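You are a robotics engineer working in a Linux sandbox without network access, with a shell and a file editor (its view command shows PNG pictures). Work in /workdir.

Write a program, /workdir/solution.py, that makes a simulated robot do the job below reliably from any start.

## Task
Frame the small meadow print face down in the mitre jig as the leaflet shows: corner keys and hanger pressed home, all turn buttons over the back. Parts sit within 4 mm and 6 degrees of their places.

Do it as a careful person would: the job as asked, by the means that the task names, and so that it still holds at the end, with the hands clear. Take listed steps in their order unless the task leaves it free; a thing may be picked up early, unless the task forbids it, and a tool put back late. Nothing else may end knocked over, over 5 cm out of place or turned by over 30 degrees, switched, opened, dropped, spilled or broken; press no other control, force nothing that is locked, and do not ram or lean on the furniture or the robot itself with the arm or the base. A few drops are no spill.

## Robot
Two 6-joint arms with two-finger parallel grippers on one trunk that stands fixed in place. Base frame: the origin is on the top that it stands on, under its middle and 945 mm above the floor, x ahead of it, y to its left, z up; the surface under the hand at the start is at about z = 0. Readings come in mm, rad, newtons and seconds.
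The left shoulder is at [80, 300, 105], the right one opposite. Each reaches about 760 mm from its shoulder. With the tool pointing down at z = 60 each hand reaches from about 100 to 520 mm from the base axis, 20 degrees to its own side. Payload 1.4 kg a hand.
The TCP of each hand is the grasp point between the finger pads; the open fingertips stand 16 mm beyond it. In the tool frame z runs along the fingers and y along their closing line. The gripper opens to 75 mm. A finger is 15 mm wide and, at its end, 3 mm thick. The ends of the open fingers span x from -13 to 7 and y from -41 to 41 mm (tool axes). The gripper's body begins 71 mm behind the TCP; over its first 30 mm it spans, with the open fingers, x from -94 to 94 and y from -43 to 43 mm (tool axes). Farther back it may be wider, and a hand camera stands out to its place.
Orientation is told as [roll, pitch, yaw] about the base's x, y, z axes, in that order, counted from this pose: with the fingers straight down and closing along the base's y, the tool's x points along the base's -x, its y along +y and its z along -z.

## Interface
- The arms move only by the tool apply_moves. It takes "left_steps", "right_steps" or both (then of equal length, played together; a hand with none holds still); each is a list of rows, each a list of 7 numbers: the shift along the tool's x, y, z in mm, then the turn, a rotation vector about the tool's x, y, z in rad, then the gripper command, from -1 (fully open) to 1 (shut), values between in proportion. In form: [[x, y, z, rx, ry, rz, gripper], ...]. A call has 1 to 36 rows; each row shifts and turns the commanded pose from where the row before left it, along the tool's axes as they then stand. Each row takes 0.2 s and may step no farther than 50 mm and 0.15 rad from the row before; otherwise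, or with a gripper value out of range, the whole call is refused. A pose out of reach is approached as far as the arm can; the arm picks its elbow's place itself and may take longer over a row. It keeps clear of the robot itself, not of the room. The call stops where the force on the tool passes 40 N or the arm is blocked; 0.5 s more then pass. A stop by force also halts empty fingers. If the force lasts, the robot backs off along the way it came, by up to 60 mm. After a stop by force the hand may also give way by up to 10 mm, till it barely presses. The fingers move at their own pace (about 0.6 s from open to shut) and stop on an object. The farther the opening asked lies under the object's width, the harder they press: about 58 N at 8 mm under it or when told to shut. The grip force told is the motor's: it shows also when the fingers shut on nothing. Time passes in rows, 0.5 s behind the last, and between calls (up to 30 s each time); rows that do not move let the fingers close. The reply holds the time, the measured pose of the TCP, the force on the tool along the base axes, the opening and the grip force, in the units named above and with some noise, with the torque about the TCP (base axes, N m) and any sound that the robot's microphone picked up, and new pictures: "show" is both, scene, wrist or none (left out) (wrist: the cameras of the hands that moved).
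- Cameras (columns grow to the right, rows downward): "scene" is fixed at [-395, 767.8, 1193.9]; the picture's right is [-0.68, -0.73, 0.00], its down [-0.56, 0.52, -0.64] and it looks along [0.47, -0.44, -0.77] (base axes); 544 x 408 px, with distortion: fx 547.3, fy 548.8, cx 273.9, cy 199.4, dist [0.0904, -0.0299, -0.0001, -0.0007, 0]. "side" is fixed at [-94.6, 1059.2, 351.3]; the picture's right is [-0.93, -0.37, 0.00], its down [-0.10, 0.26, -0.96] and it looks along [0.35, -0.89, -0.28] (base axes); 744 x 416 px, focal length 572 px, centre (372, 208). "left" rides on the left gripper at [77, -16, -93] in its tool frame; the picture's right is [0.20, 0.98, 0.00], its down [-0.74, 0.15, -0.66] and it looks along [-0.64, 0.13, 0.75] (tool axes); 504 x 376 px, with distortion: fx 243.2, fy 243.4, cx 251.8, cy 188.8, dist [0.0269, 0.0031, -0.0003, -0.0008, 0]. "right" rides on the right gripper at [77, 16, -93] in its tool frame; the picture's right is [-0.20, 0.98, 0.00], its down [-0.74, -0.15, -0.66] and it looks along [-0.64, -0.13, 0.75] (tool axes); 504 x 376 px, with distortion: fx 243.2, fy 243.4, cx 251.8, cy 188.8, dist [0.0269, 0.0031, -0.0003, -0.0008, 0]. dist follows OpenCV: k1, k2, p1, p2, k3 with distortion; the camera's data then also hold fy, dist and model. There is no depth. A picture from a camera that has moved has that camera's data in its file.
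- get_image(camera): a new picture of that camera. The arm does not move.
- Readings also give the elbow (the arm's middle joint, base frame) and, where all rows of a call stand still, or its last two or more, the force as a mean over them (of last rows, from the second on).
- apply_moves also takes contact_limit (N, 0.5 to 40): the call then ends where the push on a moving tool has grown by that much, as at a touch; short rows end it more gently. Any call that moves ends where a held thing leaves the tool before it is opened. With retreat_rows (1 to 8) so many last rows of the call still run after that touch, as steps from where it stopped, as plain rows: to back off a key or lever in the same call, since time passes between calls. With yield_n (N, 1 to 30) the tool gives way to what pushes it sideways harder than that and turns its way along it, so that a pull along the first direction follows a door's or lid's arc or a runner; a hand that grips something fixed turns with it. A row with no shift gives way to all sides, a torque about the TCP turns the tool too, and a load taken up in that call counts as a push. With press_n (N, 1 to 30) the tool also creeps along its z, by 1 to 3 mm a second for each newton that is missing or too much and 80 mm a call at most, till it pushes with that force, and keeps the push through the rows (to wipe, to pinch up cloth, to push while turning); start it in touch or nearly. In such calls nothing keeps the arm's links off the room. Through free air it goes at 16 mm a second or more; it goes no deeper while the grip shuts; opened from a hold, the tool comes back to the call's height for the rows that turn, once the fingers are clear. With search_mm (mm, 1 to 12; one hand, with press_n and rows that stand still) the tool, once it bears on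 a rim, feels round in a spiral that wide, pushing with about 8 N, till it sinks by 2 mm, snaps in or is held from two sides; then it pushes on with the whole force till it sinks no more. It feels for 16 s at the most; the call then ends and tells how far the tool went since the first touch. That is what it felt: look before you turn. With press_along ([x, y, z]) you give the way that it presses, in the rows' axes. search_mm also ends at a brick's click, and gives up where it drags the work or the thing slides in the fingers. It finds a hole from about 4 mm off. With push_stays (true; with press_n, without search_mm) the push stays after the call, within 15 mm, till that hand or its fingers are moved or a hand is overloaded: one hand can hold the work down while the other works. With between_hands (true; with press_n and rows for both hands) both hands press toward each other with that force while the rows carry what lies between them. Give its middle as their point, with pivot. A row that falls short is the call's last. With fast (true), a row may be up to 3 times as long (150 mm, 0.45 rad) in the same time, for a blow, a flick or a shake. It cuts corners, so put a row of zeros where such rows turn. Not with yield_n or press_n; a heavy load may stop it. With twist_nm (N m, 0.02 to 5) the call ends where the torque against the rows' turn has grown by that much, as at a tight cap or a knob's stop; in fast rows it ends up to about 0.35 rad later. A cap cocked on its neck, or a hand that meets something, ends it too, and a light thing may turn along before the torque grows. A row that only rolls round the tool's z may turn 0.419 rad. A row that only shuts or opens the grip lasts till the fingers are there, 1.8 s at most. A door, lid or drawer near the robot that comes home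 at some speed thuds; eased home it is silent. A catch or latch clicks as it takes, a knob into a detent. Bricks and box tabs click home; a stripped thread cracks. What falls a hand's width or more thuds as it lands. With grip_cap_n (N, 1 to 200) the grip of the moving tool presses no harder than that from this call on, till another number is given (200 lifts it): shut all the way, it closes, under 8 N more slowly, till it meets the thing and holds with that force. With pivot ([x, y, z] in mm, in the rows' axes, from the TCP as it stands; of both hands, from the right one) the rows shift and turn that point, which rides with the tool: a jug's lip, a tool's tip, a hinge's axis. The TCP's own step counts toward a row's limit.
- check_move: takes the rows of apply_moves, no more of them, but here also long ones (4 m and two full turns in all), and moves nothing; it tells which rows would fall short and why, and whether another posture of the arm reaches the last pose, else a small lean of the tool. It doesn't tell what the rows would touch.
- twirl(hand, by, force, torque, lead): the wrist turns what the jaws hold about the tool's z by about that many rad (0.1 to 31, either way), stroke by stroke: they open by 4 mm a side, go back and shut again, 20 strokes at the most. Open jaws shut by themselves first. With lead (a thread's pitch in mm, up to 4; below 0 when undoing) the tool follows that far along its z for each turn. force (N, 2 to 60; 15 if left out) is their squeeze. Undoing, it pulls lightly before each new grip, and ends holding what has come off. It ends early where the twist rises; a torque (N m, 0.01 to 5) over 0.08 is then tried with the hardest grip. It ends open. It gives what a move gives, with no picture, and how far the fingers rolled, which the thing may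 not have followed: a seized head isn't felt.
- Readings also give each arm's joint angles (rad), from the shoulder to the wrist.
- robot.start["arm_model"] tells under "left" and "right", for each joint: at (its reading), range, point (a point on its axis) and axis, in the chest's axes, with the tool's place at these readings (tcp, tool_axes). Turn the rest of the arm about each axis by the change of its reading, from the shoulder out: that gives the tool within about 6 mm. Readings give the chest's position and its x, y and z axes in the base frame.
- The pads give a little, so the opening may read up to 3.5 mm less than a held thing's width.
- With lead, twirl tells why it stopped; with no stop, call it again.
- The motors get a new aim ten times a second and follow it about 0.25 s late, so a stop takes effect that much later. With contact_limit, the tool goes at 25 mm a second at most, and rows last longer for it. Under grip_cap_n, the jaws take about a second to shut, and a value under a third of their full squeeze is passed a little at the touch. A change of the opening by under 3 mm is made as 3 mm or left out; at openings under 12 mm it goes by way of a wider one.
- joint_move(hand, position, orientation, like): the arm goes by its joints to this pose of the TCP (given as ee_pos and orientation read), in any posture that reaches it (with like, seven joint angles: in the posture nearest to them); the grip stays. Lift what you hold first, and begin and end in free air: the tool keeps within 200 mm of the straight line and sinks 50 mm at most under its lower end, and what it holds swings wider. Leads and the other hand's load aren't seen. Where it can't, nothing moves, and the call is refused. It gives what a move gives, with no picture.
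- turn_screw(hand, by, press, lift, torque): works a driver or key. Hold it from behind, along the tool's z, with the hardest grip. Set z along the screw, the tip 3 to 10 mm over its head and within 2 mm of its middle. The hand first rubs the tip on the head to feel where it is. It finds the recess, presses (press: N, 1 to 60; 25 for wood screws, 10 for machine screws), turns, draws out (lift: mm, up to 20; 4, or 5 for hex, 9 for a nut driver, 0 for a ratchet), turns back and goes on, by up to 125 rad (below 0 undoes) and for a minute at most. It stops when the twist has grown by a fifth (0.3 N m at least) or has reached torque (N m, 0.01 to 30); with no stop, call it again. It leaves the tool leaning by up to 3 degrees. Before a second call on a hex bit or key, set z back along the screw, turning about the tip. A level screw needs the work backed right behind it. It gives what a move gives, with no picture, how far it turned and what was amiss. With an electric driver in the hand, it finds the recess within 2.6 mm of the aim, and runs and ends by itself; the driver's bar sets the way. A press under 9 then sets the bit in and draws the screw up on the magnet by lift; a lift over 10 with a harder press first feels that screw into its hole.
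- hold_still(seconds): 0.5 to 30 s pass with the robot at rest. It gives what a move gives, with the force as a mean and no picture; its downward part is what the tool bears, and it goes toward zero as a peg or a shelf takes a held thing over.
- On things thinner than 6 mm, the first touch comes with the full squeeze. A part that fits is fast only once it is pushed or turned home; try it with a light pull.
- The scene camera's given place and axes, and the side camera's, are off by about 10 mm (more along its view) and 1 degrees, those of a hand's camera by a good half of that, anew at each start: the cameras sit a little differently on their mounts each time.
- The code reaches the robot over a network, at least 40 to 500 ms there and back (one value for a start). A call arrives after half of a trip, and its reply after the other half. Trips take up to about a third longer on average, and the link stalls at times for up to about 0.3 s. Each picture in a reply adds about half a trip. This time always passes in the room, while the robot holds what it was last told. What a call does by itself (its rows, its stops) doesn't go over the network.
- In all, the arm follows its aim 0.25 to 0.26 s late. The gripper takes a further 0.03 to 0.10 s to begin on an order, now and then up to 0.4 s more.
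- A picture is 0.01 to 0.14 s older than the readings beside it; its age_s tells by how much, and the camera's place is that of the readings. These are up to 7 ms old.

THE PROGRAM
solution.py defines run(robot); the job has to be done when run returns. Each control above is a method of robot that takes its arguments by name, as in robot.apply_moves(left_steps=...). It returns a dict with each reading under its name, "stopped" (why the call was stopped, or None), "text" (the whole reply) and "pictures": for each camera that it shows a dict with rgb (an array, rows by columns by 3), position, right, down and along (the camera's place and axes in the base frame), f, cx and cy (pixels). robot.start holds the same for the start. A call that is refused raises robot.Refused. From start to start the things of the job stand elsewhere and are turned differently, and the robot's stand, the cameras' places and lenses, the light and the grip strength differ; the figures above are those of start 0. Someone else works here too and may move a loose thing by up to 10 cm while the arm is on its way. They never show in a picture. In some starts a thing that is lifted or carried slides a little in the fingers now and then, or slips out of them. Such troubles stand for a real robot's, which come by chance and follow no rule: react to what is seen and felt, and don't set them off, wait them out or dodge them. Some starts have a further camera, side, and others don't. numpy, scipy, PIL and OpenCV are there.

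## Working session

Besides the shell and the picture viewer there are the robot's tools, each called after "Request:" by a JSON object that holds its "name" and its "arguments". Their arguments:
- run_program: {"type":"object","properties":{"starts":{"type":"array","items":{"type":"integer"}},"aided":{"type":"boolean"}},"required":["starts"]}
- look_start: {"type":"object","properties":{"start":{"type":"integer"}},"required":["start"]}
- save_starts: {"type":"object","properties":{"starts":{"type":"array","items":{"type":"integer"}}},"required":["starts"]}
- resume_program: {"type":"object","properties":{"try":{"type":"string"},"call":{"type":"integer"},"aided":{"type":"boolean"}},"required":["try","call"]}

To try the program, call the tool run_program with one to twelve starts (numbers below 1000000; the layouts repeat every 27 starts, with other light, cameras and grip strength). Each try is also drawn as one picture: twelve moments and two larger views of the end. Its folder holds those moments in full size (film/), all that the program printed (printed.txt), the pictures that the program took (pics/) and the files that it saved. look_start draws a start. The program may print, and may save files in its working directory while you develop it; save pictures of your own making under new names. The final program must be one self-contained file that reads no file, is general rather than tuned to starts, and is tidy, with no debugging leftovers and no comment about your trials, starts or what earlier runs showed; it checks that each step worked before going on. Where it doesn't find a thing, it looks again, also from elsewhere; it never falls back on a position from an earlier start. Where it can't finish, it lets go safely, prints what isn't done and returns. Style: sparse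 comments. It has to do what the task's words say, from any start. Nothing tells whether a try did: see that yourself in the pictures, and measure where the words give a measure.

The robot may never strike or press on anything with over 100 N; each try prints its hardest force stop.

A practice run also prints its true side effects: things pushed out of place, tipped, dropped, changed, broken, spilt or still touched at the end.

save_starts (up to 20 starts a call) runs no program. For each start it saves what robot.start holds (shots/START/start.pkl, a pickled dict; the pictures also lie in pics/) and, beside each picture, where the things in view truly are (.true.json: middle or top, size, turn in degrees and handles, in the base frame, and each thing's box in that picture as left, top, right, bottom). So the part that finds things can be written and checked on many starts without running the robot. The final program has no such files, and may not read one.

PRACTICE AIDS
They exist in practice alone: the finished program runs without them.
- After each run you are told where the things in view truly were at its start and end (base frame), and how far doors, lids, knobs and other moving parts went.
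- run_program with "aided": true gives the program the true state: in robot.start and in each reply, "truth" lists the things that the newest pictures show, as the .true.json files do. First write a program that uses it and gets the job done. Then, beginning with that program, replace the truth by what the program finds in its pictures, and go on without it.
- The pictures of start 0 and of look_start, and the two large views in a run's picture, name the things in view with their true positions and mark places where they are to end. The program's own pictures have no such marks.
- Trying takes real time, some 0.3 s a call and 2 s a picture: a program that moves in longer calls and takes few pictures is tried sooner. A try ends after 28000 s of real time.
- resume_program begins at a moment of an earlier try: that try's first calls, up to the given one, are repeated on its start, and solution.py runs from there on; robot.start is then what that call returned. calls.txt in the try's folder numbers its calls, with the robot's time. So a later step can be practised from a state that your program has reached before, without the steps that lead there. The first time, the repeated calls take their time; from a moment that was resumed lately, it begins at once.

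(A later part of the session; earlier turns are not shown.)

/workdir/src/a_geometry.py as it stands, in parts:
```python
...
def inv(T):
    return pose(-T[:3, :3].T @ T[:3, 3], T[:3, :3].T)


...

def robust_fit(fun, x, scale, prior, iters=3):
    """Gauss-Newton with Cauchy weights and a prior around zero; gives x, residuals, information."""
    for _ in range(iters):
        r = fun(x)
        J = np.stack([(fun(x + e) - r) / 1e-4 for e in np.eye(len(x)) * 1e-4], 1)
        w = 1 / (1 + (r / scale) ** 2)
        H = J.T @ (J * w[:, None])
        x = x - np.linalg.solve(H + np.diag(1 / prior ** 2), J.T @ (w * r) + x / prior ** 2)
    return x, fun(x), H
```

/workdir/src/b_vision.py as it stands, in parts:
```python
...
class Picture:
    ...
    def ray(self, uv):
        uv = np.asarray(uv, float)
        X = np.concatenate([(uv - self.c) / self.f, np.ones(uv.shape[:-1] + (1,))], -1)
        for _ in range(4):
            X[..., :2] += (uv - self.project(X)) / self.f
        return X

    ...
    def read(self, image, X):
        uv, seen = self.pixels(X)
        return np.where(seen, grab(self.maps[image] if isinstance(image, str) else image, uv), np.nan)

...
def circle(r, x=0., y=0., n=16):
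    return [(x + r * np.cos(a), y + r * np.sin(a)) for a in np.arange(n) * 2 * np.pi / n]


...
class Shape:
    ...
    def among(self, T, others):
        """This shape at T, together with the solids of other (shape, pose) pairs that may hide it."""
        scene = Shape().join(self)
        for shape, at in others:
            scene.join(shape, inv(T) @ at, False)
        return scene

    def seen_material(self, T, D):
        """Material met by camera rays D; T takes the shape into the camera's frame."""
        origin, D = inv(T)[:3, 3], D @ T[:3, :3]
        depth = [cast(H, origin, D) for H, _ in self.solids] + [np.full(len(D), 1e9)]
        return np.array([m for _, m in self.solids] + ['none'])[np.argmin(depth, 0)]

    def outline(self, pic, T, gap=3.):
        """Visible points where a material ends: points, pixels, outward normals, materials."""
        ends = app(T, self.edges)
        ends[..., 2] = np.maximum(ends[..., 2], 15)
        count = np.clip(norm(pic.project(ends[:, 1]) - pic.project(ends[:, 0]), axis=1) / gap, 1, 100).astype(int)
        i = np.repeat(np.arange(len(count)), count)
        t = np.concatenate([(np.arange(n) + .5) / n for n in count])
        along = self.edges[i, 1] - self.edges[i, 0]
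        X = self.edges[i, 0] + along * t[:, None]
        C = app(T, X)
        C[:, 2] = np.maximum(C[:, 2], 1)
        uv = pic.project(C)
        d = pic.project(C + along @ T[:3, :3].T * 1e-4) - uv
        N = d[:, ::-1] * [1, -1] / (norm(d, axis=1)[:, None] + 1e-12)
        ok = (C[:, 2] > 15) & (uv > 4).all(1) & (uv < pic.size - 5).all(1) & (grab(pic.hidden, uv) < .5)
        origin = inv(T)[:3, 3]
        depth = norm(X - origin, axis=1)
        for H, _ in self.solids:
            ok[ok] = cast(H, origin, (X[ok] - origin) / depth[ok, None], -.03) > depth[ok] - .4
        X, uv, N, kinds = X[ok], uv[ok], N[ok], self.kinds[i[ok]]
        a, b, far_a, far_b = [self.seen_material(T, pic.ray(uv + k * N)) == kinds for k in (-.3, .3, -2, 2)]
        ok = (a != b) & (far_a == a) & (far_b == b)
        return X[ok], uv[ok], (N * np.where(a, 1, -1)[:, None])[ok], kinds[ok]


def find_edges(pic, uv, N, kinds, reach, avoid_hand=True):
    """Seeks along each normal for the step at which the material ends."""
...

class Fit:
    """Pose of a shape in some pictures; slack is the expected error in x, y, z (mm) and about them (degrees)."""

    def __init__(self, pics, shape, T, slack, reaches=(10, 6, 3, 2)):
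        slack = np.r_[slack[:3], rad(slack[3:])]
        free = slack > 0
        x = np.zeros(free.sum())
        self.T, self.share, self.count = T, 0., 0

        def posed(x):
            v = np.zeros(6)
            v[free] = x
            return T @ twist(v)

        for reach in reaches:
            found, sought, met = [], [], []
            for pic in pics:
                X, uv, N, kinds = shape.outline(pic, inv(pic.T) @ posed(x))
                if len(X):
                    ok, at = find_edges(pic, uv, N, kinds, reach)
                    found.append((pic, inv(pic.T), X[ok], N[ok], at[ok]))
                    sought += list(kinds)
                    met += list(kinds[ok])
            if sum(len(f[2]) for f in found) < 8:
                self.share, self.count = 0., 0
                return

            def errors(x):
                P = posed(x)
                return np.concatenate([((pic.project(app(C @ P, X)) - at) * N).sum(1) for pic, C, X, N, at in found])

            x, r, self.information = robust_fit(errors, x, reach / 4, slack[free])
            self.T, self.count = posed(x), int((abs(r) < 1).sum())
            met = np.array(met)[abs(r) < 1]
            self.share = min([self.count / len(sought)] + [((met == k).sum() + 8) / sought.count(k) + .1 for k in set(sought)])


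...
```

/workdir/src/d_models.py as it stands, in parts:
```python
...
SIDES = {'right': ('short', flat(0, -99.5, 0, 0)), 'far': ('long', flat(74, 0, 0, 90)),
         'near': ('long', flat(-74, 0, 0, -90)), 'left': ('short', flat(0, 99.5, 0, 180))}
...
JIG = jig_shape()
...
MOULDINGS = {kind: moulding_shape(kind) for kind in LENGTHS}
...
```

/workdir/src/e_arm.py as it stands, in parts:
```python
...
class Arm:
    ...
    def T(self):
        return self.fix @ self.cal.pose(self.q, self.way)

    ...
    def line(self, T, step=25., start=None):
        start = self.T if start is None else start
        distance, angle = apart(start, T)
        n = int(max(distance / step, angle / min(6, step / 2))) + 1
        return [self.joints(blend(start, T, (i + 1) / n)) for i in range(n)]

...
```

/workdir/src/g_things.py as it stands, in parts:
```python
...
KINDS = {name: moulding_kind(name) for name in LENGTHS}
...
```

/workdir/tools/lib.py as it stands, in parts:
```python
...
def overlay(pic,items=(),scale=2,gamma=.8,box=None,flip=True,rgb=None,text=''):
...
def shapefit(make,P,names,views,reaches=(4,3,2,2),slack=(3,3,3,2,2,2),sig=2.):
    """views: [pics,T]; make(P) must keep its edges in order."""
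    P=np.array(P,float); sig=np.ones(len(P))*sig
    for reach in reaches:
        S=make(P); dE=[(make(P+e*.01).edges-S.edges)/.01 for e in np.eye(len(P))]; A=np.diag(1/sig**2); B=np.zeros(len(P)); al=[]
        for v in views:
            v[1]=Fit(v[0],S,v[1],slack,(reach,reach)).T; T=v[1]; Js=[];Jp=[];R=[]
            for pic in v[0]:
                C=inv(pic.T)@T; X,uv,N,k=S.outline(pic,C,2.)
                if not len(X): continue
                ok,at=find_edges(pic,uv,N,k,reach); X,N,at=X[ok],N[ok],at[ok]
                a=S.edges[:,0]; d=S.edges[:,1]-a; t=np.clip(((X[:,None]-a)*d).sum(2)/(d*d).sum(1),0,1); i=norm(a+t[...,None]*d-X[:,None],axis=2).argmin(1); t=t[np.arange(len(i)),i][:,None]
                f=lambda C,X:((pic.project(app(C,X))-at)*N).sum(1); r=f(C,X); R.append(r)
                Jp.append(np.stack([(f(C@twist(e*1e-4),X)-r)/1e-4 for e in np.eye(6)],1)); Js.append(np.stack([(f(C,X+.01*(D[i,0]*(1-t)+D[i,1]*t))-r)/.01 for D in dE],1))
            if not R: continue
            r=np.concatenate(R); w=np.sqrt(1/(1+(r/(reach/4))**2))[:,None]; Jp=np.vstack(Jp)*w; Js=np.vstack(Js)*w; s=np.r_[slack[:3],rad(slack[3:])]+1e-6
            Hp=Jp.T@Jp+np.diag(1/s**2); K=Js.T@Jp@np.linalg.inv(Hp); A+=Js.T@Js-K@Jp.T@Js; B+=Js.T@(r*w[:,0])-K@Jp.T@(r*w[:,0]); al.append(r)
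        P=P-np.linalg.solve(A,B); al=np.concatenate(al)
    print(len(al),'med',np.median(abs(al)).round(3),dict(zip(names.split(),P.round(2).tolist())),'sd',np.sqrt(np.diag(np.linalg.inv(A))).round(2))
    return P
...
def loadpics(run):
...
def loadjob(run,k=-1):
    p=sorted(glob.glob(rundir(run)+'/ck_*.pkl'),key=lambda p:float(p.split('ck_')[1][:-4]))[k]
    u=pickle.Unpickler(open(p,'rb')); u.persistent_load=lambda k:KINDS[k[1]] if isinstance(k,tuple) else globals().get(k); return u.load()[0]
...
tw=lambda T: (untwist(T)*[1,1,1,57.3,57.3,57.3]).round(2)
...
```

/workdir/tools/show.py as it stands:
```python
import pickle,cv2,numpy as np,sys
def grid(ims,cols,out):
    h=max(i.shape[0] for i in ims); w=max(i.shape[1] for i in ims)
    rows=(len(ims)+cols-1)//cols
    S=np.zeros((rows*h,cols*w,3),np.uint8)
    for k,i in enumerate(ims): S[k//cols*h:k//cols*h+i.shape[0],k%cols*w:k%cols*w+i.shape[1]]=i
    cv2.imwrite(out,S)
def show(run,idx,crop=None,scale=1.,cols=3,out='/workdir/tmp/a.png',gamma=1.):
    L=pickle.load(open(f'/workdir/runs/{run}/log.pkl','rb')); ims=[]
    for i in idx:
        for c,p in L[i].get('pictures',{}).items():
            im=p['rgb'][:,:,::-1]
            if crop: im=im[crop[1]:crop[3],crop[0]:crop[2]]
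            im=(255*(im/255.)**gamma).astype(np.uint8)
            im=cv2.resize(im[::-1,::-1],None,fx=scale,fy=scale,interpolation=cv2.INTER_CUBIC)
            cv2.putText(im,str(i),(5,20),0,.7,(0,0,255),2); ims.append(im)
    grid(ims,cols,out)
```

```bash
cd /workdir; for s in 1 10; do echo == $s; cut -c1-170 runs/012_start$s/log.txt | grep -v anchor | head -90; done; cut -c1-200 runs/012_start19/log.txt
```

```text
== 1
[69 p20] jig [300.17 -85.15  12.  ]
[69 p20] CHECKPOINT calibrated t 118.8
[78 p23] plan short [319.87 228.81   0.  ] 12.17 left 0 [300.21 -47.15  17.1 ] 44.94 False
[81 p24] refit 0.94 195 [-0.02  0.7  -1.7   0.29 -0.16 -0.32]
[84 p24] grip 23.1 [-0.24  0.17  0.08  0.09 -0.1   0.1 ]
[88 p25] hold 0.63 95 [-1.38  0.38  0.48 -0.06 -0.1   0.24]
[90 p25] offset [ 0.42 -0.57 -0.77  0.26 -0.23  0.18] [-1.7  1.6  0.1]
[91 p25] offset [ 0.23 -0.27  0.21 -0.05 -0.11  0.09] [ 3.3 -3.9 -0.1]
[93 p25] plan short [300.56 -47.18  17.1 ] 2.6 right 0 [ 300.07 -184.65   12.  ] -0.06 True
[97 p26] refit 0.94 238 [-1.91 -0.37 -0.19 -0.12  0.3   0.26]
[101 p26] grip 23.1 [ 0.09  0.17 -0.09 -0.05  0.34 -0.03]
[105 p27] hold 0.77 122 [-2.85 -0.02  0.63 -0.02 -0.16  0.04]
[106 p27] offset [ 0.14  0.83  1.08 -0.02 -0.04 -0.15] [-1.7  0.3 -0.4]
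[107 p27] offset [-0.38  0.27 -0.68 -0.13  0.15 -0.02] [-2.  1.  1.]
[110 p27] offset [ 0.95  0.26  0.45  0.19 -0.22  0.34] [ 2.  -0.5 -2.2]
[114 p27] offset [-0.55 -0.02  0.25 -0.15  0.02  0.04] [ 1.9  1.1 -0.5]
[115 p27] offset [ 1.85  0.8   2.7   0.02 -0.24  0.02] [1.7 0.  4.3]
[115 p27] offset [ 1.85  0.8   0.7   0.02 -0.24  0.02] [1.7 0.  4.3]
[115 p27] offset [ 1.85  0.8   0.7   0.02 -0.24  0.02] [1.7 0.  4.3]
[120 p28] refit 0.79 199 [ 0.19 -1.12 -0.71 -1.34  0.37 -0.15]
[120 p28] CHECKPOINT right t 206.2
[120 p28] plan long [263.61  85.31   0.  ] 3.28 right 0 [374.17 -85.23  12.  ] 89.94 True
[123 p29] refit 0.96 256 [ 1.08  0.4  -0.27  0.07  0.14 -0.02]
[130 p29] grip 23.1 [-0.51  0.17  1.03  0.   -0.19 -0.41]
[134 p30] hold 0.93 162 [-0.59  0.26  0.2  -0.25 -0.04  0.3 ]
[135 p30] offset [-0.1   1.07  0.37  0.23  0.04  0.02] [-1.   0.7  0.2]
[136 p30] offset [ 0.2   0.28  0.91 -0.04 -0.13  0.03] [-3.2 -1.  -0.4]
[141 p30] offset [-0.02  0.24 -0.86 -0.36 -0.1   0.05] [ 1.5  1.9 -1. ]
[143 p30] offset [ 0.13  0.26 -1.5   0.02 -0.01  0.05] [-1.  -0.5  0.2]
[144 p30] offset [ 0.14 -0.13  2.61 -0.23 -0.15  0.01] [0.9 0.5 2.7]
[144 p30] offset [ 0.14 -0.13  0.61 -0.23 -0.15  0.01] [0.9 0.5 2.7]
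[144 p30] offset [ 0.14 -0.13  0.61 -0.23 -0.15  0.01] [0.9 0.5 2.7]
[149 p31] refit 0.89 258 [-0.17  0.46  0.14  0.08  0.49 -0.03]
[149 p31] CHECKPOINT far t 241.3
[149 p31] plan long [309.99 457.73   0.  ] 3.03 left 0 [226.17 -85.07  12.  ] -90.06 True
[152 p32] refit 0.87 225 [-0.61 -0.45 -0.56  0.17 -0.03 -0.32]
[156 p32] grip 23.1 [-1.03  0.03  0.42  0.14 -0.1   0.29]
[161 p33] hold 0.85 166 [-1.93  0.43  0.56 -0.03 -0.49  0.01]
[162 p33] offset [ 0.13  1.1  -0.89  0.12  0.3   0.32] [ 3.6 -6.5  0.5]
[163 p33] offset [-0.11  0.69 -0.6  -0.01  0.13  0.13] [ 2.7 -6.8 -0.4]
[167 p33] offset [-0.17  0.24  0.53 -0.13  0.21  0.17] [-1.2  4.6 -2. ]
[172 p33] offset [ 0.34  0.44 -1.89  0.07  0.05  0.12] [ 1.9 -5.1  0.9]
[173 p33] offset [ 0.77  1.09  5.22  0.36 -0.42  0.06] [-0.1  0.4  0.9]
[173 p33] offset [ 0.77  1.09  3.22  0.36 -0.42  0.06] [-0.1  0.4  0.9]
[174 p33] offset [ 2.42  1.36  0.17  0.52 -0.88  0.06] [-2.   3.8  1.4]
[174 p33] offset [ 2.42  1.36  0.17  0.52 -0.88  0.06] [-2.   3.8  1.4]
[179 p34] refit 0.84 200 [ 2.04  1.03 -3.9   0.66 -0.78 -0.15]
[179 p34] plan long [227.2  -87.11   8.1 ] 2.5 right 5 [226.17 -85.07  12.  ] -90.06 True
[183 p35] refit 0.79 202 [-4.38  0.63 -1.36  0.63  0.55  0.46]
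[188 p35] grip 23.4 [ 0.18  0.58  1.07 -0.09  0.17  0.6 ]
[192 p36] hold 0.8 174 [-0.4  -0.22 -1.17 -0.03  0.05 -0.44]
[193 p36] offset [-0.18  0.39  1.73 -0.01 -0.02 -0.03] [0.8 0.  0.2]
[194 p36] offset [ 0.57 -0.04 -0.48 -0.06 -0.02 -0.06] [ 0.7 -0.3  1.3]
[197 p36] offset [-0.57  0.77 -0.62  0.14  0.36  0.02] [-2.6 -2.8 -1. ]
[198 p36] offset [-0.11  0.22 -1.15 -0.09 -0.12 -0.04] [0.8 0.6 2. ]
[199 p36] offset [-1.01  0.92  0.14  0.21  0.08  0.04] [ 1.2 -0.1  3.1]
[199 p36] offset [-1.01  0.92 -1.86  0.21  0.08  0.04] [ 1.2 -0.1  3.1]
[199 p36] offset [-1.01  0.92 -1.86  0.21  0.08  0.04] [ 1.2 -0.1  3.1]
[204 p37] refit 0.82 211 [-2.88  1.48 -6.4   1.77  1.92  0.51]
[204 p37] plan long [227.66 -82.19   5.6 ] 2.5 right 5 [226.17 -85.07  12.  ] -90.06 True
[207 p38] refit 0.82 175 [ 0.18  0.28 -0.06  0.35  0.21  0.08]
[215 p38] grip 23.1 [-0.41  0.27 -0.93  0.47 -0.54  0.28]
[219 p39] hold 0.79 173 [ 1.79 -0.25 -0.9  -0.24 -0.39 -0.  ]
[220 p39] offset [-0.35 -0.49 -0.02 -0.18  0.03  0.07] [ 1.  -0.9  0.9]
[221 p39] offset [ 0.03 -0.4   0.47 -0.19 -0.08  0.03] [-0.2  0.3  0.9]
[223 p39] offset [ 0.77  0.07 -0.5  -0.09  0.05 -0.19] [ 0.4  1.1 -2. ]
[224 p39] offset [-0.53  0.22  0.84  0.15  0.21 -0.04] [ 0.6 -0.7  0.9]
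[225 p39] offset [-0.18  0.12  5.83  0.14  0.16 -0.09] [0.5 2.1 5.5]
[225 p39] offset [-0.18  0.12  3.83  0.14  0.16 -0.09] [0.5 2.1 5.5]
[226 p39] offset [-0.9   1.18  0.44  0.57  0.57 -0.06] [0.1 0.7 5.9]
[226 p39] offset [-0.9   1.18  0.44  0.57  0.57 -0.06] [0.1 0.7 5.9]
[231 p40] refit 0.62 154 [-2.43  3.41 -7.21  1.4   1.36  0.33]
[231 p40] plan long [229.58 -82.64   4.79] 2.5 right 5 [226.17 -85.07  12.  ] -90.06 True
[234 p41] refit 0.82 170 [-0.77 -0.17  1.62 -0.17 -0.37  0.15]
[237 p41] grip 23.4 [-0.39  1.24 -1.05 -0.13 -0.12  0.19]
[241 p42] hold 0.74 148 [ 2.05 -0.66 -2.65 -0.43  0.84 -0.25]
[242 p42] offset [-0.4   0.48  1.03 -0.15  0.02 -0.05] [2.9 1.9 0.6]
[243 p42] offset [ 0.55 -0.2  -0.92 -0.07 -0.14 -0.11] [0.6 0.  1.2]
[245 p42] offset [-0.15  0.1  -1.02  0.12  0.24 -0.06] [-1.1 -0.7 -2.6]
[246 p42] offset [-0.22 -0.27  0.99  0.04  0.09  0.06] [ 0.5 -0.6  1.4]
[247 p42] offset [ 0.17 -0.38  4.79  0.07  0.1  -0.01] [0.2 1.9 5.3]
[247 p42] offset [ 0.17 -0.38  2.79  0.07  0.1  -0.01] [0.2 1.9 5.3]
[248 p42] offset [ 0.31  0.72  1.14  0.6   0.37 -0.07] [0.  1.6 6.9]
[249 p42] offset [-0.14  0.9   0.42  0.75  0.67 -0.  ] [0.1 1.8 5.2]
[249 p42] offset [-0.14  0.9   0.42  0.75  0.67 -0.  ] [0.1 1.8 5.2]
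[254 p43] refit 0.53 119 [-2.51  4.43 -8.42  1.34  1.68  0.14]
[254 p43] TROUBLE the long is not where it was put
[262 p45] Traceback (most recent call last):
  File "solution.py", line 1541, in dev_run
    try: body(job)
== 10
[68 p19] jig [300.07 115.7   12.  ]
[68 p19] CHECKPOINT calibrated t 111.6
[74 p21] plan short [386.2  428.56   0.  ] 2.66 left 0 [300.22  16.2   12.  ] 0.09 True
[77 p22] refit 0.76 146 [-0.33  0.49 -0.56  0.12  0.04  0.07]
[85 p22] grip 23.1 [-0.37  0.21  0.06 -0.   -0.26  0.23]
[90 p23] hold 0.58 78 [-1.45  0.22  0.29 -0.01 -0.25  0.07]
[94 p23] offset [ 0.93 -1.12 -0.58 -0.11 -0.16  0.18] [ 3.1 -2.5 -0.6]
[95 p23] offset [ 0.48 -0.68 -1.13 -0.3  -0.16 -0.13] [ 2.4 -3.7  2.1]
[97 p23] offset [-0.12  0.2  -0.78 -0.09 -0.03  0.01] [ 1.3 -2.8 -1. ]
[101 p23] offset [-0.1   0.12 -0.1   0.03 -0.16  0.28] [ 2.7 -2.4 -0.8]
[102 p23] offset [ 0.73 -0.46  4.11 -0.04 -0.18 -0.15] [ 1.2 -0.8  2.7]
[102 p23] offset [ 0.73 -0.46  2.11 -0.04 -0.18 -0.15] [ 1.2 -0.8  2.7]
[103 p23] offset [ 0.53 -0.65 -1.35 -0.54 -0.54 -0.09] [ 2.  -1.   1.9]
[103 p23] offset [ 0.53 -0.65 -1.35 -0.54 -0.54 -0.09] [ 2.  -1.   1.9]
[108 p24] refit 0.93 174 [ 0.35  0.76 -2.37  0.39 -0.38 -0.03]
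[108 p24] plan short [300.57  16.96   9.63] 2.79 left 0 [300.22  16.2   12.  ] 0.09 True
[111 p25] refit 0.95 177 [ 0.22  0.15 -0.38  0.11 -0.11 -0.07]
[117 p25] grip 23.1 [ 0.17 -0.72  0.43  0.27  0.08  0.07]
[121 p26] hold 0.54 73 [-1.73  0.38  0.87 -0.   -0.45 -0.  ]
[122 p26] offset [ 0.36  0.32  0.84 -0.15 -0.09  0.31] [-1.1  1.4  1.6]
[123 p26] offset [ 1.19 -0.4   2.19 -0.28 -0.3   0.08] [-0.1 -0.5  1.8]
[124 p26] offset [-0.35 -0.55  0.15 -0.09 -0.05  0.14] [ 4.6 -4.9  0.4]
[125 p26] offset [ 0.11 -0.59  1.7   0.   -0.19 -0.13] [-1.   0.5  0.3]
[126 p26] offset [-0.23 -0.58  7.05 -0.5   0.21  0.23] [ 1.3 -1.1  4.9]
[126 p26] offset [-0.23 -0.58  5.05 -0.5   0.21  0.23] [ 1.3 -1.1  4.9]
[127 p26] offset [ 0.95 -0.18  1.43 -0.56 -0.32  0.12] [0.3 0.  2.2]
[128 p26] offset [ 2.02  0.03 -1.62 -0.16 -0.34  0.09] [ 2.9 -1.4  3.8]
[128 p26] offset [ 2.02  0.03 -1.62 -0.16 -0.34  0.09] [ 2.9 -1.4  3.8]
[133 p27] refit 0.92 180 [ 0.97  0.36 -2.39  0.49 -0.48 -0.18]
[133 p27] plan short [301.19  16.56   9.61] 2.79 left 0 [300.22  16.2   12.  ] 0.09 True
[136 p28] refit 0.93 174 [-0.02 -0.01 -0.1  -0.03 -0.06 -0.02]
[144 p28] grip 23.1 [-0.54 -0.44 -0.96  0.39 -0.09  0.14]
[148 p29] hold 0.6 81 [-0.12  0.1  -0.2   0.04 -0.15  0.06]
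[149 p29] offset [ 0.7   0.3   0.46  0.06 -0.05  0.04] [0.  0.7 1.5]
[150 p29] offset [ 0.9  -0.04 -0.15  0.06 -0.05  0.04] [-0.4  1.7 -0.5]
[151 p29] offset [-0.77 -0.48  0.06 -0.02  0.03 -0.31] [ 4.3 -4.3 -0.1]
[152 p29] offset [-0.2   0.06  1.18  0.08  0.03 -0.01] [ 0.2 -0.7  0.3]
[153 p29] offset [ 0.01 -0.13  1.26 -0.   -0.06 -0.07] [ 0.3 -1.   0. ]
[153 p29] offset [ 0.01 -0.13 -0.74 -0.   -0.06 -0.07] [ 0.3 -1.   0. ]
[153 p29] offset [ 0.01 -0.13 -0.74 -0.   -0.06 -0.07] [ 0.3 -1.   0. ]
[158 p30] refit 0.94 179 [ 0.27  0.12 -2.11  0.16 -0.2  -0.1 ]
[158 p30] CHECKPOINT right t 238.5
[158 p30] plan long [299.19 358.93   0.  ] 3.65 left 0 [374.07 115.81  12.  ] 90.09 True
[161 p31] refit 0.91 229 [ 0.34  0.1  -0.05 -0.02  0.16  0.07]
[168 p31] grip 23.4 [ 0.05  0.41 -0.04  0.05 -0.03 -0.01]
[172 p32] hold 0.64 119 [-0.41 -0.11  0.68 -0.09  0.18  0.01]
[175 p32] offset [ 0.05 -0.41 -0.79 -0.02 -0.14 -0.07] [ 4.2 -1.3 -0.7]
[176 p32] offset [-1.18 -2.74  3.   -0.52  0.13  0.23] [0.6 0.2 0.9]
[178 p32] offset [ 0.21  0.88  0.36  0.08 -0.02 -0.04] [0.5 0.6 0.4]
[180 p32] offset [ 0.39  0.18 -0.99 -0.05  0.01  0.24] [ 1.7 -0.7 -1.4]
[181 p32] offset [-0.38 -0.65  5.4  -0.41  0.34  0.13] [ 0.5 -0.1  3.4]
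[181 p32] offset [-0.38 -0.65  3.4  -0.41  0.34  0.13] [ 0.5 -0.1  3.4]
[182 p32] offset [-0.36 -0.68  2.8  -0.63  0.4   0.03] [-1.  -0.1  4.5]
[183 p32] offset [-0.38 -0.4   2.76 -0.47  0.37  0.02] [-0.1  1.1  5.3]
[184 p32] offset [-0.54 -0.13  2.84 -0.18  0.36  0.04] [2.5 0.2 5.5]
[189 p33] refit 0.86 208 [ 2.69  1.44 -4.19 -0.44 -0.53 -0.44]
[189 p33] plan long [372.63 118.5    7.81] 2.62 left 5 [374.07 115.81  12.  ] 90.09 True
[192 p34] refit 0.84 199 [-3.66 -1.76  5.09  0.16  0.1   0.88]
[199 p34] grip 23.1 [ 0.03  0.25  0.76 -0.02  0.04 -0.01]
[203 p35] hold 0.98 163 [-0.33  0.14 -0.83 -0.03 -0.47 -0.15]
[204 p35] offset [-1.27  0.11 -1.26  0.28  0.22 -0.14] [ 0.  -0.4  0.5]
[205 p35] offset [-0.83 -0.72 -0.35 -0.01  0.07 -0.07] [ 1.3 -0.3  0.7]
[208 p35] offset [ 0.34  0.02  1.11 -0.14  0.04 -0.17] [-0.4  1.9  1.4]
[209 p35] offset [ 0.13 -0.45 -0.03 -0.02 -0.04 -0.05] [ 0.5 -0.2  2.3]
[210 p35] offset [-0.71 -0.16  2.54  0.07  0.29 -0.03] [ 1.5 -2.   2.7]
[210 p35] offset [-0.71 -0.16  0.54  0.07  0.29 -0.03] [ 1.5 -2.   2.7]
[210 p35] offset [-0.71 -0.16  0.54  0.07  0.29 -0.03] [ 1.5 -2.   2.7]
[215 p36] refit 0.94 289 [-0.05  0.48  1.63 -0.18 -0.11 -0.35]
[215 p36] CHECKPOINT far t 321.3
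[215 p36] plan long [466.   615.78   0.  ] 16.22 left 16 [300.01 153.7   17.1 ] 75.09 False
[218 p37] refit 0.87 264 [ 0.06 -0.28  0.69 -0.49 -0.13  0.01]
[222 p37] grip 23.1 [-0.84 -0.24  0.24  0.04 -0.18  0.08]
[228 p38] hold 0.79 136 [-2.03  0.06  0.24 -0.03 -0.05  0.25]
[229 p38] offset [-0.72  0.49 -0.45  0.1  -0.07 -0.16] [-0.4 -1.   1.6]
[230 p38] offset [-1.03 -0.13  1.31  0.05  0.01 -0.19] [ 0.1 -0.5  3.4]
[232 p38] plan long [299.87 152.67  17.1 ] 2.5 left 0 [226.07 115.58  12.  ] -89.91 True
[235 p39] refit 0.66 160 [ 3.2   1.66 -2.09  0.66 -0.25 -0.42]
[239 p39] grip 23.4 [-0.01 -0.41  0.5  -0.08  0.23  0.75]
[243 p40] hold 0.73 129 [-1.38  0.15 -0.16  0.16 -0.4  -0.17]
[245 p40] offset [ 0.6  -0.66 -1.52 -0.2   0.21  0.45] [ 3.5 -1.6  1.6]
[246 p40] offset [ 0.26  0.18 -1.31 -0.29  0.29  0.1 ] [-1.3 -0.1  2.1]
[250 p40] offset [ 0.36 -0.6  -1.75  0.21  0.04  0.38] [-2.   2.1 -1.4]
[252 p40] offset [ 0.22  0.53 -1.5  -0.17 -0.25  0.14] [ 0.  -1.7  0.7]
[253 p40] offset [ 0.84  0.34  3.53  0.01 -0.31  0.19] [ 1.8 -1.7  5. ]
[253 p40] offset [ 0.84  0.34  1.53  0.01 -0.31  0.19] [ 1.8 -1.7  5. ]
[254 p40] offset [ 1.12  0.43  1.09  0.44 -0.8   0.29] [ 0.7 -0.4  6.3]
[255 p40] offset [ 1.32  0.96 -1.55  0.61 -0.95  0.16] [ 0.  -1.1  3.8]
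[255 p40] offset [ 1.32  0.96 -1.55  0.61 -0.95  0.16] [ 0.  -1.1  3.8]
[260 p41] refit 0.89 203 [ 3.18  1.86 -5.79  1.22 -2.55 -0.71]
[260 p41] plan long [227.93 112.4    6.21] 2.5 left 0 [226.07 115.58  12.  ] -89.91 True
[69 p20] jig [300.33 -84.88  12.  ]
[69 p20] CHECKPOINT calibrated t 122.8
[75 p22] anchor 0.99 569 [-0.67 -0.21  0.36  0.04 -0.02 -0.09]
[95 p28] anchor 0.97 415 [-0.91  0.65 -0.14  0.03  0.03  0.14]
[115 p34] anchor 0.94 446 [ 1.16  0.37  0.29  0.1  -0.05  0.04]
[135 p40] Traceback (most recent call last):
  File "solution.py", line 1541, in dev_run
    try: body(job)
         ~~~~^^^^^
  File "solution.py", line 1549, in body
    job.build_frame()
    ~~~~~~~~~~~~~~~^^
  File "solution.py", line 1479, in build_frame
    self.search({'short': 2, 'long': 2}, self.jig[:3, 3] + [0, 330, 0])
    ~~~~~~~~~~~^^^^^^^^^^^^^^^^^^^^^^^^^^^^^^^^^^^^^^^^^^^^^^^^^^^^^^^^
  File "solution.py", line 1223, in search
    raise Failed('not found: ' + ', '.join(name for name, n in wanted.items() if len(self.named(name)) < n))
<run_path>.Failed: not found: long

[135 p40] END real 266.11 cpu 59.29
```

```bash
cd /workdir; grep -E "anchor|refit|hold" runs/012_start1/log.txt | cut -c1-120 | sed -n 1,60p; cat > tmp/v.py <<'E'
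exec(open('/workdir/tools/lib.py').read())
job=loadjob('012_start1'); P=loadpics('012_start1')
J=job.jig
ims=[]
for i in (33,34,37,40):
    p=P[i]
    ims.append(overlay(p,[(MOULDINGS['long'],J@SIDES['near'][1]),(JIG,J)],scale=1.5,text=i))
grid(ims,2,'/workdir/tmp/a.png')
E
rm -f tmp/a.png; python tmp/v.py
```

```text
[81 p24] refit 0.94 195 [-0.02  0.7  -1.7   0.29 -0.16 -0.32]
[88 p25] anchor 0.95 418 [ 0.   -0.03  0.18  0.05  0.02  0.  ]
[88 p25] hold 0.63 95 [-1.38  0.38  0.48 -0.06 -0.1   0.24]
[97 p26] anchor 0.97 605 [-0.5  -0.28  0.08  0.04 -0.02  0.21]
[97 p26] refit 0.94 238 [-1.91 -0.37 -0.19 -0.12  0.3   0.26]
[105 p27] anchor 0.98 432 [ 0.49  0.75  0.22  0.05  0.   -0.03]
[105 p27] hold 0.77 122 [-2.85 -0.02  0.63 -0.02 -0.16  0.04]
[120 p28] anchor 0.98 485 [-0.69 -0.22 -0.42 -0.   -0.    0.07]
[120 p28] refit 0.79 199 [ 0.19 -1.12 -0.71 -1.34  0.37 -0.15]
[123 p29] anchor 0.95 415 [-0.26 -0.05  0.38 -0.07 -0.09  0.04]
[123 p29] refit 0.96 256 [ 1.08  0.4  -0.27  0.07  0.14 -0.02]
[134 p30] anchor 0.9 415 [ 0.31  0.8  -0.43  0.02 -0.01 -0.09]
[134 p30] hold 0.93 162 [-0.59  0.26  0.2  -0.25 -0.04  0.3 ]
[149 p31] anchor 0.96 515 [-0.96 -0.41  0.2   0.01  0.    0.11]
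[149 p31] refit 0.89 258 [-0.17  0.46  0.14  0.08  0.49 -0.03]
[152 p32] refit 0.87 225 [-0.61 -0.45 -0.56  0.17 -0.03 -0.32]
[161 p33] anchor 0.98 321 [-0.37  0.61  0.23  0.04 -0.03 -0.08]
[161 p33] hold 0.85 166 [-1.93  0.43  0.56 -0.03 -0.49  0.01]
[179 p34] anchor 0.99 463 [-0.4  -0.   -0.43 -0.01  0.01  0.09]
[179 p34] refit 0.84 200 [ 2.04  1.03 -3.9   0.66 -0.78 -0.15]
[183 p35] anchor 0.96 469 [-0.8  -0.36  0.16 -0.06  0.03 -0.18]
[183 p35] refit 0.79 202 [-4.38  0.63 -1.36  0.63  0.55  0.46]
[192 p36] anchor 0.97 294 [ 0.35  0.79  0.65 -0.03 -0.03  0.1 ]
[192 p36] hold 0.8 174 [-0.4  -0.22 -1.17 -0.03  0.05 -0.44]
[204 p37] anchor 0.99 411 [-0.18 -0.64 -0.37 -0.08 -0.02 -0.06]
[204 p37] refit 0.82 211 [-2.88  1.48 -6.4   1.77  1.92  0.51]
[207 p38] anchor 0.94 396 [ 0.76  0.2  -0.01  0.04 -0.02 -0.13]
[207 p38] refit 0.82 175 [ 0.18  0.28 -0.06  0.35  0.21  0.08]
[219 p39] anchor 0.99 369 [ 0.23 -0.34  0.39  0.01 -0.03  0.01]
[219 p39] hold 0.79 173 [ 1.79 -0.25 -0.9  -0.24 -0.39 -0.  ]
[231 p40] anchor 0.98 399 [-0.63  0.02 -0.41 -0.05 -0.02  0.03]
[231 p40] refit 0.62 154 [-2.43  3.41 -7.21  1.4   1.36  0.33]
[234 p41] anchor 0.88 382 [ 0.57  0.19  0.04  0.   -0.03 -0.04]
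[234 p41] refit 0.82 170 [-0.77 -0.17  1.62 -0.17 -0.37  0.15]
[241 p42] anchor 0.99 370 [ 0.55  0.03  0.82  0.04 -0.09  0.06]
[241 p42] hold 0.74 148 [ 2.05 -0.66 -2.65 -0.43  0.84 -0.25]
[254 p43] anchor 0.98 400 [-0.98 -0.31 -0.62 -0.06  0.03 -0.02]
[254 p43] refit 0.53 119 [-2.51  4.43 -8.42  1.34  1.68  0.14]
```

View /workdir/tmp/a.png

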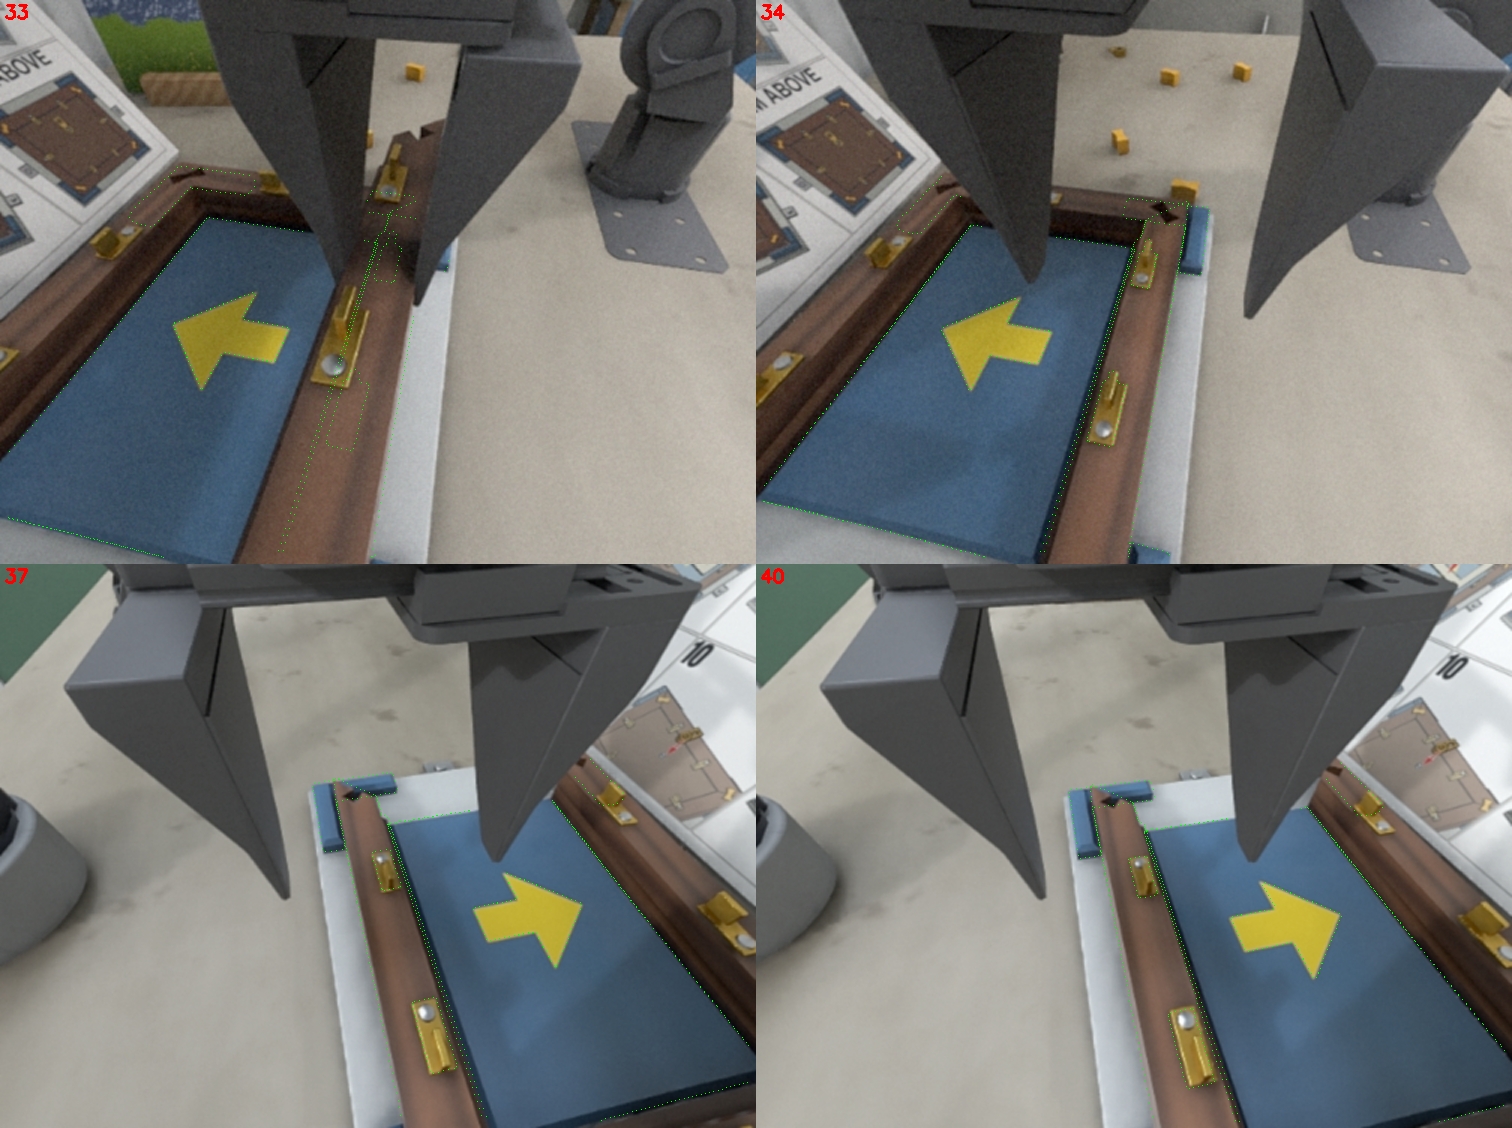

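```bash
cd /workdir; cat > tmp/v.py <<'E'
exec(open('/workdir/tools/lib.py').read())
def edgeview(p,shape,T,reach,box,scale=4,gamma=.6):
    X,uv,N,k=shape.outline(p,inv(p.T)@T); ok,at=find_edges(p,uv,N,k,reach)
    im=overlay(p,[],scale=scale,gamma=gamma,flip=False)
    for u,a,o in zip(uv,at,ok):
        u=((u+.5)*scale).astype(int); a=((a+.5)*scale).astype(int)
        cv2.circle(im,tuple(u),1,(0,255,0) if o else (255,0,255),-1)
        if o: cv2.line(im,tuple(u),tuple(a),(0,0,255),1)
    b=np.array(box)*scale
    return np.ascontiguousarray(im[b[1]:b[3],b[0]:b[2]][::-1,::-1])
job=loadjob('012_start1'); P=loadpics('012_start1')
J=job.jig
oth=[(JIG,J)]+[(MOULDINGS[SIDES[s][0]],J@SIDES[s][1]) for s in('right','far')]
G=J@SIDES['near'][1]; S=MOULDINGS['long'].among(G,oth)
p=P[34]; f=Fit([p],S,G,(3,3,3,2,2,3),(10,7,5,3,2)); print(tw(inv(G)@f.T),f.share)
for r in (5,3,2),(3,2),(2,2):
    g=Fit([p],S,G,(3,3,3,2,2,3),r); print(r,tw(inv(G)@g.T),g.share,np.sqrt(np.diag(np.linalg.inv(g.information))))
g=Fit([p],S,G,(1,.5,.01,.01,.01,.3),(5,3,2)); print(tw(inv(G)@g.T),g.share)
grid([edgeview(p,S,G,5,(180,0,330,270)),edgeview(p,S,f.T,2,(180,0,330,270))],2,'/workdir/tmp/a.png')
E
rm -f tmp/a.png; python tmp/v.py; sed -n '/^def edgeview/,/return np.asc/p' tmp/v.py >> tools/lib.py
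```

```text
[ 2.1   0.63 -4.25  0.71 -0.74 -0.06] 0.8403361344537815
(5, 3, 2) [ 2.14  0.63 -4.23  0.66 -0.79 -0.07] 0.8487394957983193 [0.54 0.11 0.73 0.01 0.01 0.  ]
(3, 2) [ 2.12  0.63 -4.22  0.73 -0.77 -0.06] 0.8529411764705882 [0.54 0.11 0.73 0.01 0.01 0.  ]
(2, 2) [ 2.23  0.61 -4.27  0.65 -0.92 -0.08] 0.8702928870292888 [0.53 0.11 0.71 0.01 0.01 0.  ]
[ 0.32 -0.22 -0.    0.    0.    0.09] 0.6170212765957447
```

View /workdir/tmp/a.png

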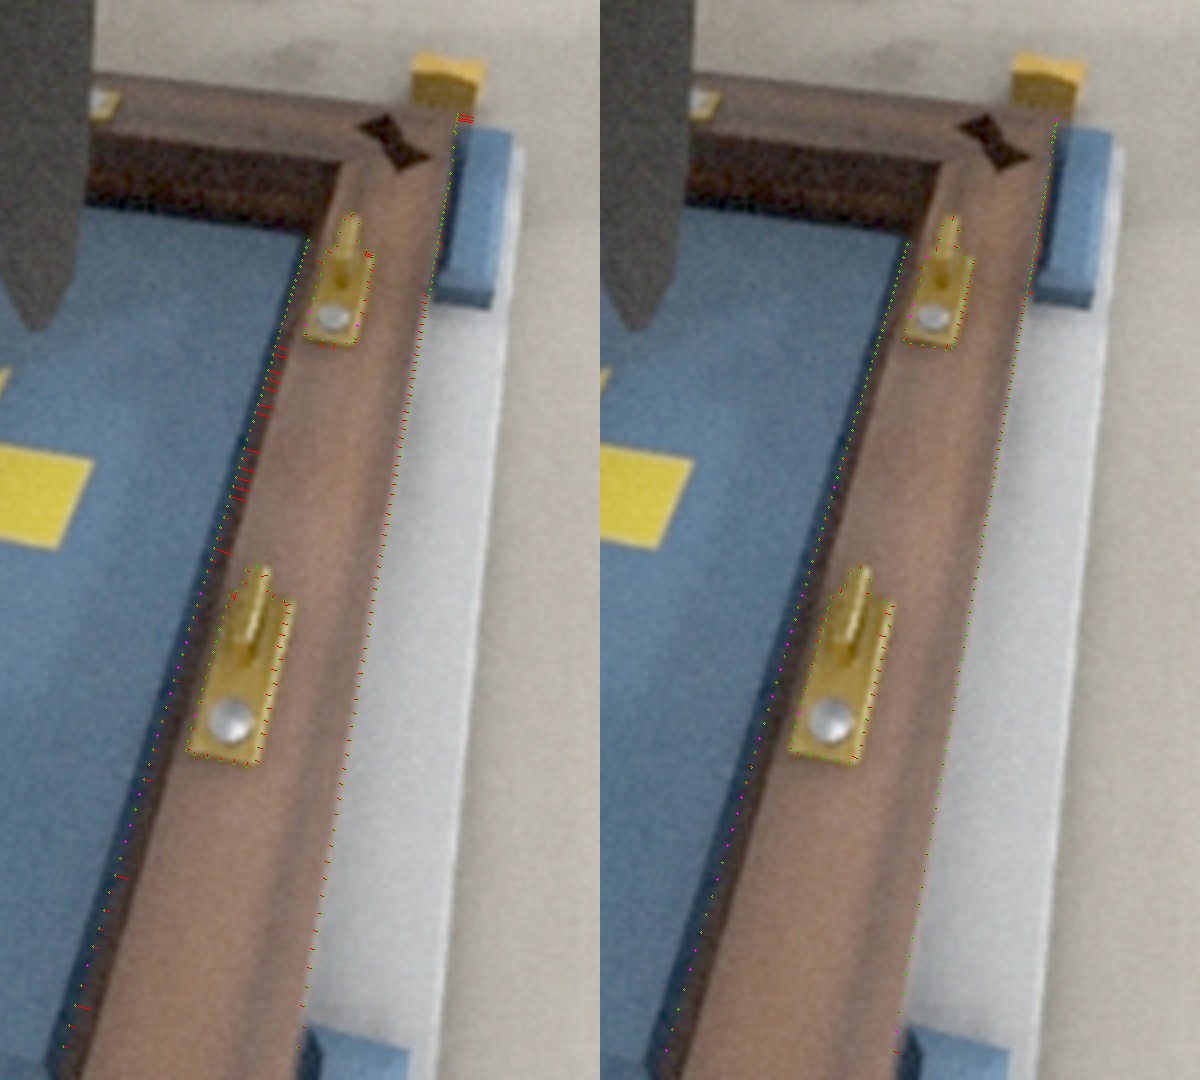

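```bash
cd /workdir; python - <<'E'
import re
s=open('src/a_geometry.py').read()
s=s.replace('''def robust_fit(fun, x, scale, prior, iters=3):''','''def robust_fit(fun, x, scale, prior, iters=3, weights=1.):''').replace("w = 1 / (1 + (r / scale) ** 2)","w = weights / (1 + (r / scale) ** 2)")
open('src/a_geometry.py','w').write(s)
s=open('src/b_vision.py').read()
s=s.replace('''        """Visible points where a material ends: points, pixels, outward normals, materials."""''','''        """Visible points where a material ends: points, pixels, outward normals, their edges' numbers."""''')
s=s.replace('''        X, uv, N, kinds = X[ok], uv[ok], N[ok], self.kinds[i[ok]]
        a, b, far_a, far_b = [self.seen_material(T, pic.ray(uv + k * N)) == kinds for k in (-.3, .3, -2, 2)]''','''        X, uv, N, i = X[ok], uv[ok], N[ok], i[ok]
        a, b, far_a, far_b = [self.seen_material(T, pic.ray(uv + k * N)) == self.kinds[i] for k in (-.3, .3, -2, 2)]''')
s=s.replace("(N * np.where(a, 1, -1)[:, None])[ok], kinds[ok]","(N * np.where(a, 1, -1)[:, None])[ok], i[ok]")
s=s.replace('''            found, sought, met = [], [], []
''','''            found, sought, met, weights = [], [], [], []
''')
s=s.replace('''                X, uv, N, kinds = shape.outline(pic, inv(pic.T) @ posed(x))
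                if len(X):
                    ok, at = find_edges(pic, uv, N, kinds, reach)
''','''                X, uv, N, i = shape.outline(pic, inv(pic.T) @ posed(x))
                if len(X):
                    kinds = shape.kinds[i]
                    ok, at = find_edges(pic, uv, N, kinds, reach)
                    weights += list(1 / (EB * np.bincount(i[ok])[i[ok]] + EP))  # the points of one edge err together
''')
s=s.replace("robust_fit(errors, x, reach / 4, slack[free])","robust_fit(errors, x, reach / 4, slack[free], weights=np.array(weights))")
s=s.replace("class Fit:","EB, EP = .1, .2\n\n\nclass Fit:")
open('src/b_vision.py','w').write(s)
s=open('tools/lib.py').read()
s=s.replace("X,uv,N,k=S.outline(pic,C,2.)","X,uv,N,k=S.outline(pic,C,2.); k=S.kinds[k]").replace("ok,at=find_edges(p,uv,N,k,reach)\n    im=","ok,at=find_edges(p,uv,N,shape.kinds[k],reach)\n    im=")
open('tools/lib.py','w').write(s)
E
cat > tmp/seat.py <<'E'
exec(open('/workdir/tools/lib.py').read())
import re
def anchored(p,J,oth):
    f=Fit([p],JIG.among(J,oth),J,[.7,.7,.5,.1,.1,.12],(5,3,2,2)); p.T=J@inv(f.T)@p.T; return p
cases=[('012_start1',28,'right',[]),('012_start1',31,'far',['right']),('012_start1',34,'near',['right','far']),('012_start1',35,'near',['right','far']),('012_start1',37,'near',['right','far']),('012_start1',40,'near',['right','far']),('012_start1',43,'near',['right','far']),
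('012_start10',24,'right',[]),('012_start10',25,'right',[]),('012_start10',27,'right',[]),('012_start10',30,'right',[]),('012_start10',33,'far',['right']),('012_start10',34,'far',['right']),('012_start10',36,'far',['right']),('012_start10',41,'near',['right','far'])]
C={}
for run,i,s,o in cases:
    if run not in C: C[run]=loadjob(run),loadpics(run)
    job,P=C[run]; J=job.jig
    oth=[(MOULDINGS[SIDES[k][0]],J@SIDES[k][1]) for k in o]; G=J@SIDES[s][1]; M=MOULDINGS[SIDES[s][0]]
    out=[]
    for EB,EP in (0,1),(.1,.2):
        p=anchored(P[i],J,oth+[(M,G)]); S=M.among(G,oth+[(JIG,J)])
        f=Fit([p],S,G,(3,3,3,2,2,3),(7,5,3,2)); out.append(tw(inv(G)@f.T).round(1))
    f=Fit([p],S,G,(.4,.6,3,.5,1.5,.3),(7,5,3,2)); out.append(tw(inv(G)@f.T).round(1))
    print(run[4:],i,s,*out,round(f.share,2))
E
python tmp/seat.py
```

```text
start1 28 right [ 0.2 -1.1 -0.7 -1.3  0.4 -0.2] [ 0.4 -1.  -1.  -0.8  0.1 -0.1] [ 0.2 -0.8 -0.9 -0.3  0.3 -0. ] 0.82
start1 31 far [-0.2  0.5  0.2  0.1  0.5 -0. ] [ 0.1  0.5 -0.7  0.3  0.4 -0.1] [ 0.   0.4 -0.5  0.1  0.4 -0.1] 0.9
start1 34 near [ 2.   1.  -3.8  0.8 -0.8 -0.1] [ 0.8  0.5 -1.4  0.4  0.1  0. ] [ 0.1  0.2 -0.5  0.   0.6  0.2] 0.67
start1 35 near [-3.1  1.7 -4.8  1.7  1.5  0.6] [-1.6  0.4 -1.3  0.5 -0.   0.2] [-0.4 -0.   0.8  0.  -0.9  0. ] 0.57
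start1 37 near [-2.9  1.5 -6.4  1.8  1.9  0.5] [-0.8  0.1 -1.8  0.3  0.1  0.1] [-0.2 -0.1 -1.   0.  -0.4 -0. ] 0.61
start1 40 near [-2.4  3.4 -7.2  1.4  1.3  0.3] [-0.   0.7  0.1 -2.  -1.1  0.2] [ 0.1  1.1  0.2 -0.7 -1.2  0.1] 0.44
start1 43 near [-2.8  4.5 -9.   1.2  2.   0.2] [ 0.7  0.5  1.5 -3.4 -1.6 -0.1] [ 0.3  1.4  1.3 -0.7 -1.2  0.1] 0.28
start10 24 right [ 0.3  0.8 -2.4  0.4 -0.4 -0. ] [-0.1  0.4 -1.1  0.2  0.1  0. ] [-0.1  0.4 -1.   0.   0.1  0. ] 0.82
start10 25 right [ 0.6  0.9 -2.8  0.7 -0.8 -0.1] [-0.1  0.5 -1.   0.3  0.1  0. ] [-0.1  0.4 -1.   0.1  0.1  0. ] 0.78
start10 27 right [ 1.   0.4 -2.4  0.5 -0.5 -0.2] [ 0.4 -0.  -0.8  0.2  0.4 -0.1] [ 0.2 -0.2 -0.5  0.1  0.6  0. ] 0.77
start10 30 right [ 0.3  0.1 -2.1  0.2 -0.2 -0.1] [ 0.   0.  -1.2  0.2  0.3 -0.1] [-0.  -0.  -1.2  0.1  0.3 -0.1] 0.91
start10 33 far [ 2.7  1.4 -4.2 -0.5 -0.6 -0.4] [ 1.4  0.8 -1.3 -1.   0.6 -0.2] [ 0.3  0.6  0.7 -0.5  1.4 -0. ] 0.74
start10 34 far [-1.6  0.2  4.6 -1.5  2.2 -0.1] [-1.3  0.   3.3 -1.2  1.1 -0. ] [-0.4  0.4  4.  -0.4 -0.3  0.1] 0.91
start10 36 far [-0.1  0.5  1.8 -0.2  0.  -0.4] [-0.2  0.4 -0.2  0.1 -0.7 -0.4] [-0.   0.3  0.   0.  -1.  -0.2] 0.94
start10 41 near [ 3.   1.9 -5.6  1.7 -2.2 -0.7] [ 1.2  0.8 -2.3  0.1 -0.5 -0.4] [ 0.   0.2 -0.5 -0.1  0.7 -0.1] 0.69
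```

```bash
cd /workdir; cat > tmp/v.py <<'E'
exec(open('/workdir/tools/lib.py').read())
def anchored(p,J,oth):
    f=Fit([p],JIG.among(J,oth),J,[.7,.7,.5,.1,.1,.12],(5,3,2,2)); p.T=J@inv(f.T)@p.T; return p
job=loadjob('012_start10'); P=loadpics('012_start10'); J=job.jig
ims=[]
for i,s,o in (33,'far',['right']),(34,'far',['right']),(24,'right',[]):
    oth=[(MOULDINGS[SIDES[k][0]],J@SIDES[k][1]) for k in o]; G=J@SIDES[s][1]; M=MOULDINGS[SIDES[s][0]]
    p=anchored(P[i],J,oth+[(M,G)]); S=M.among(G,oth+[(JIG,J)])
    ims.append(edgeview(p,S,G,4,(180,0,330,270),scale=3))
p=P[23]; T=p.T@inv(p.mount)@inv(KINDS['short'].grasps[0][1])
ims.append(edgeview(p,MOULDINGS['short'],T,4,(180,0,330,270),scale=3))
grid(ims,4,'/workdir/tmp/a.png')
E
rm -f tmp/a.png; python tmp/v.py
```

```text
(no output)
```

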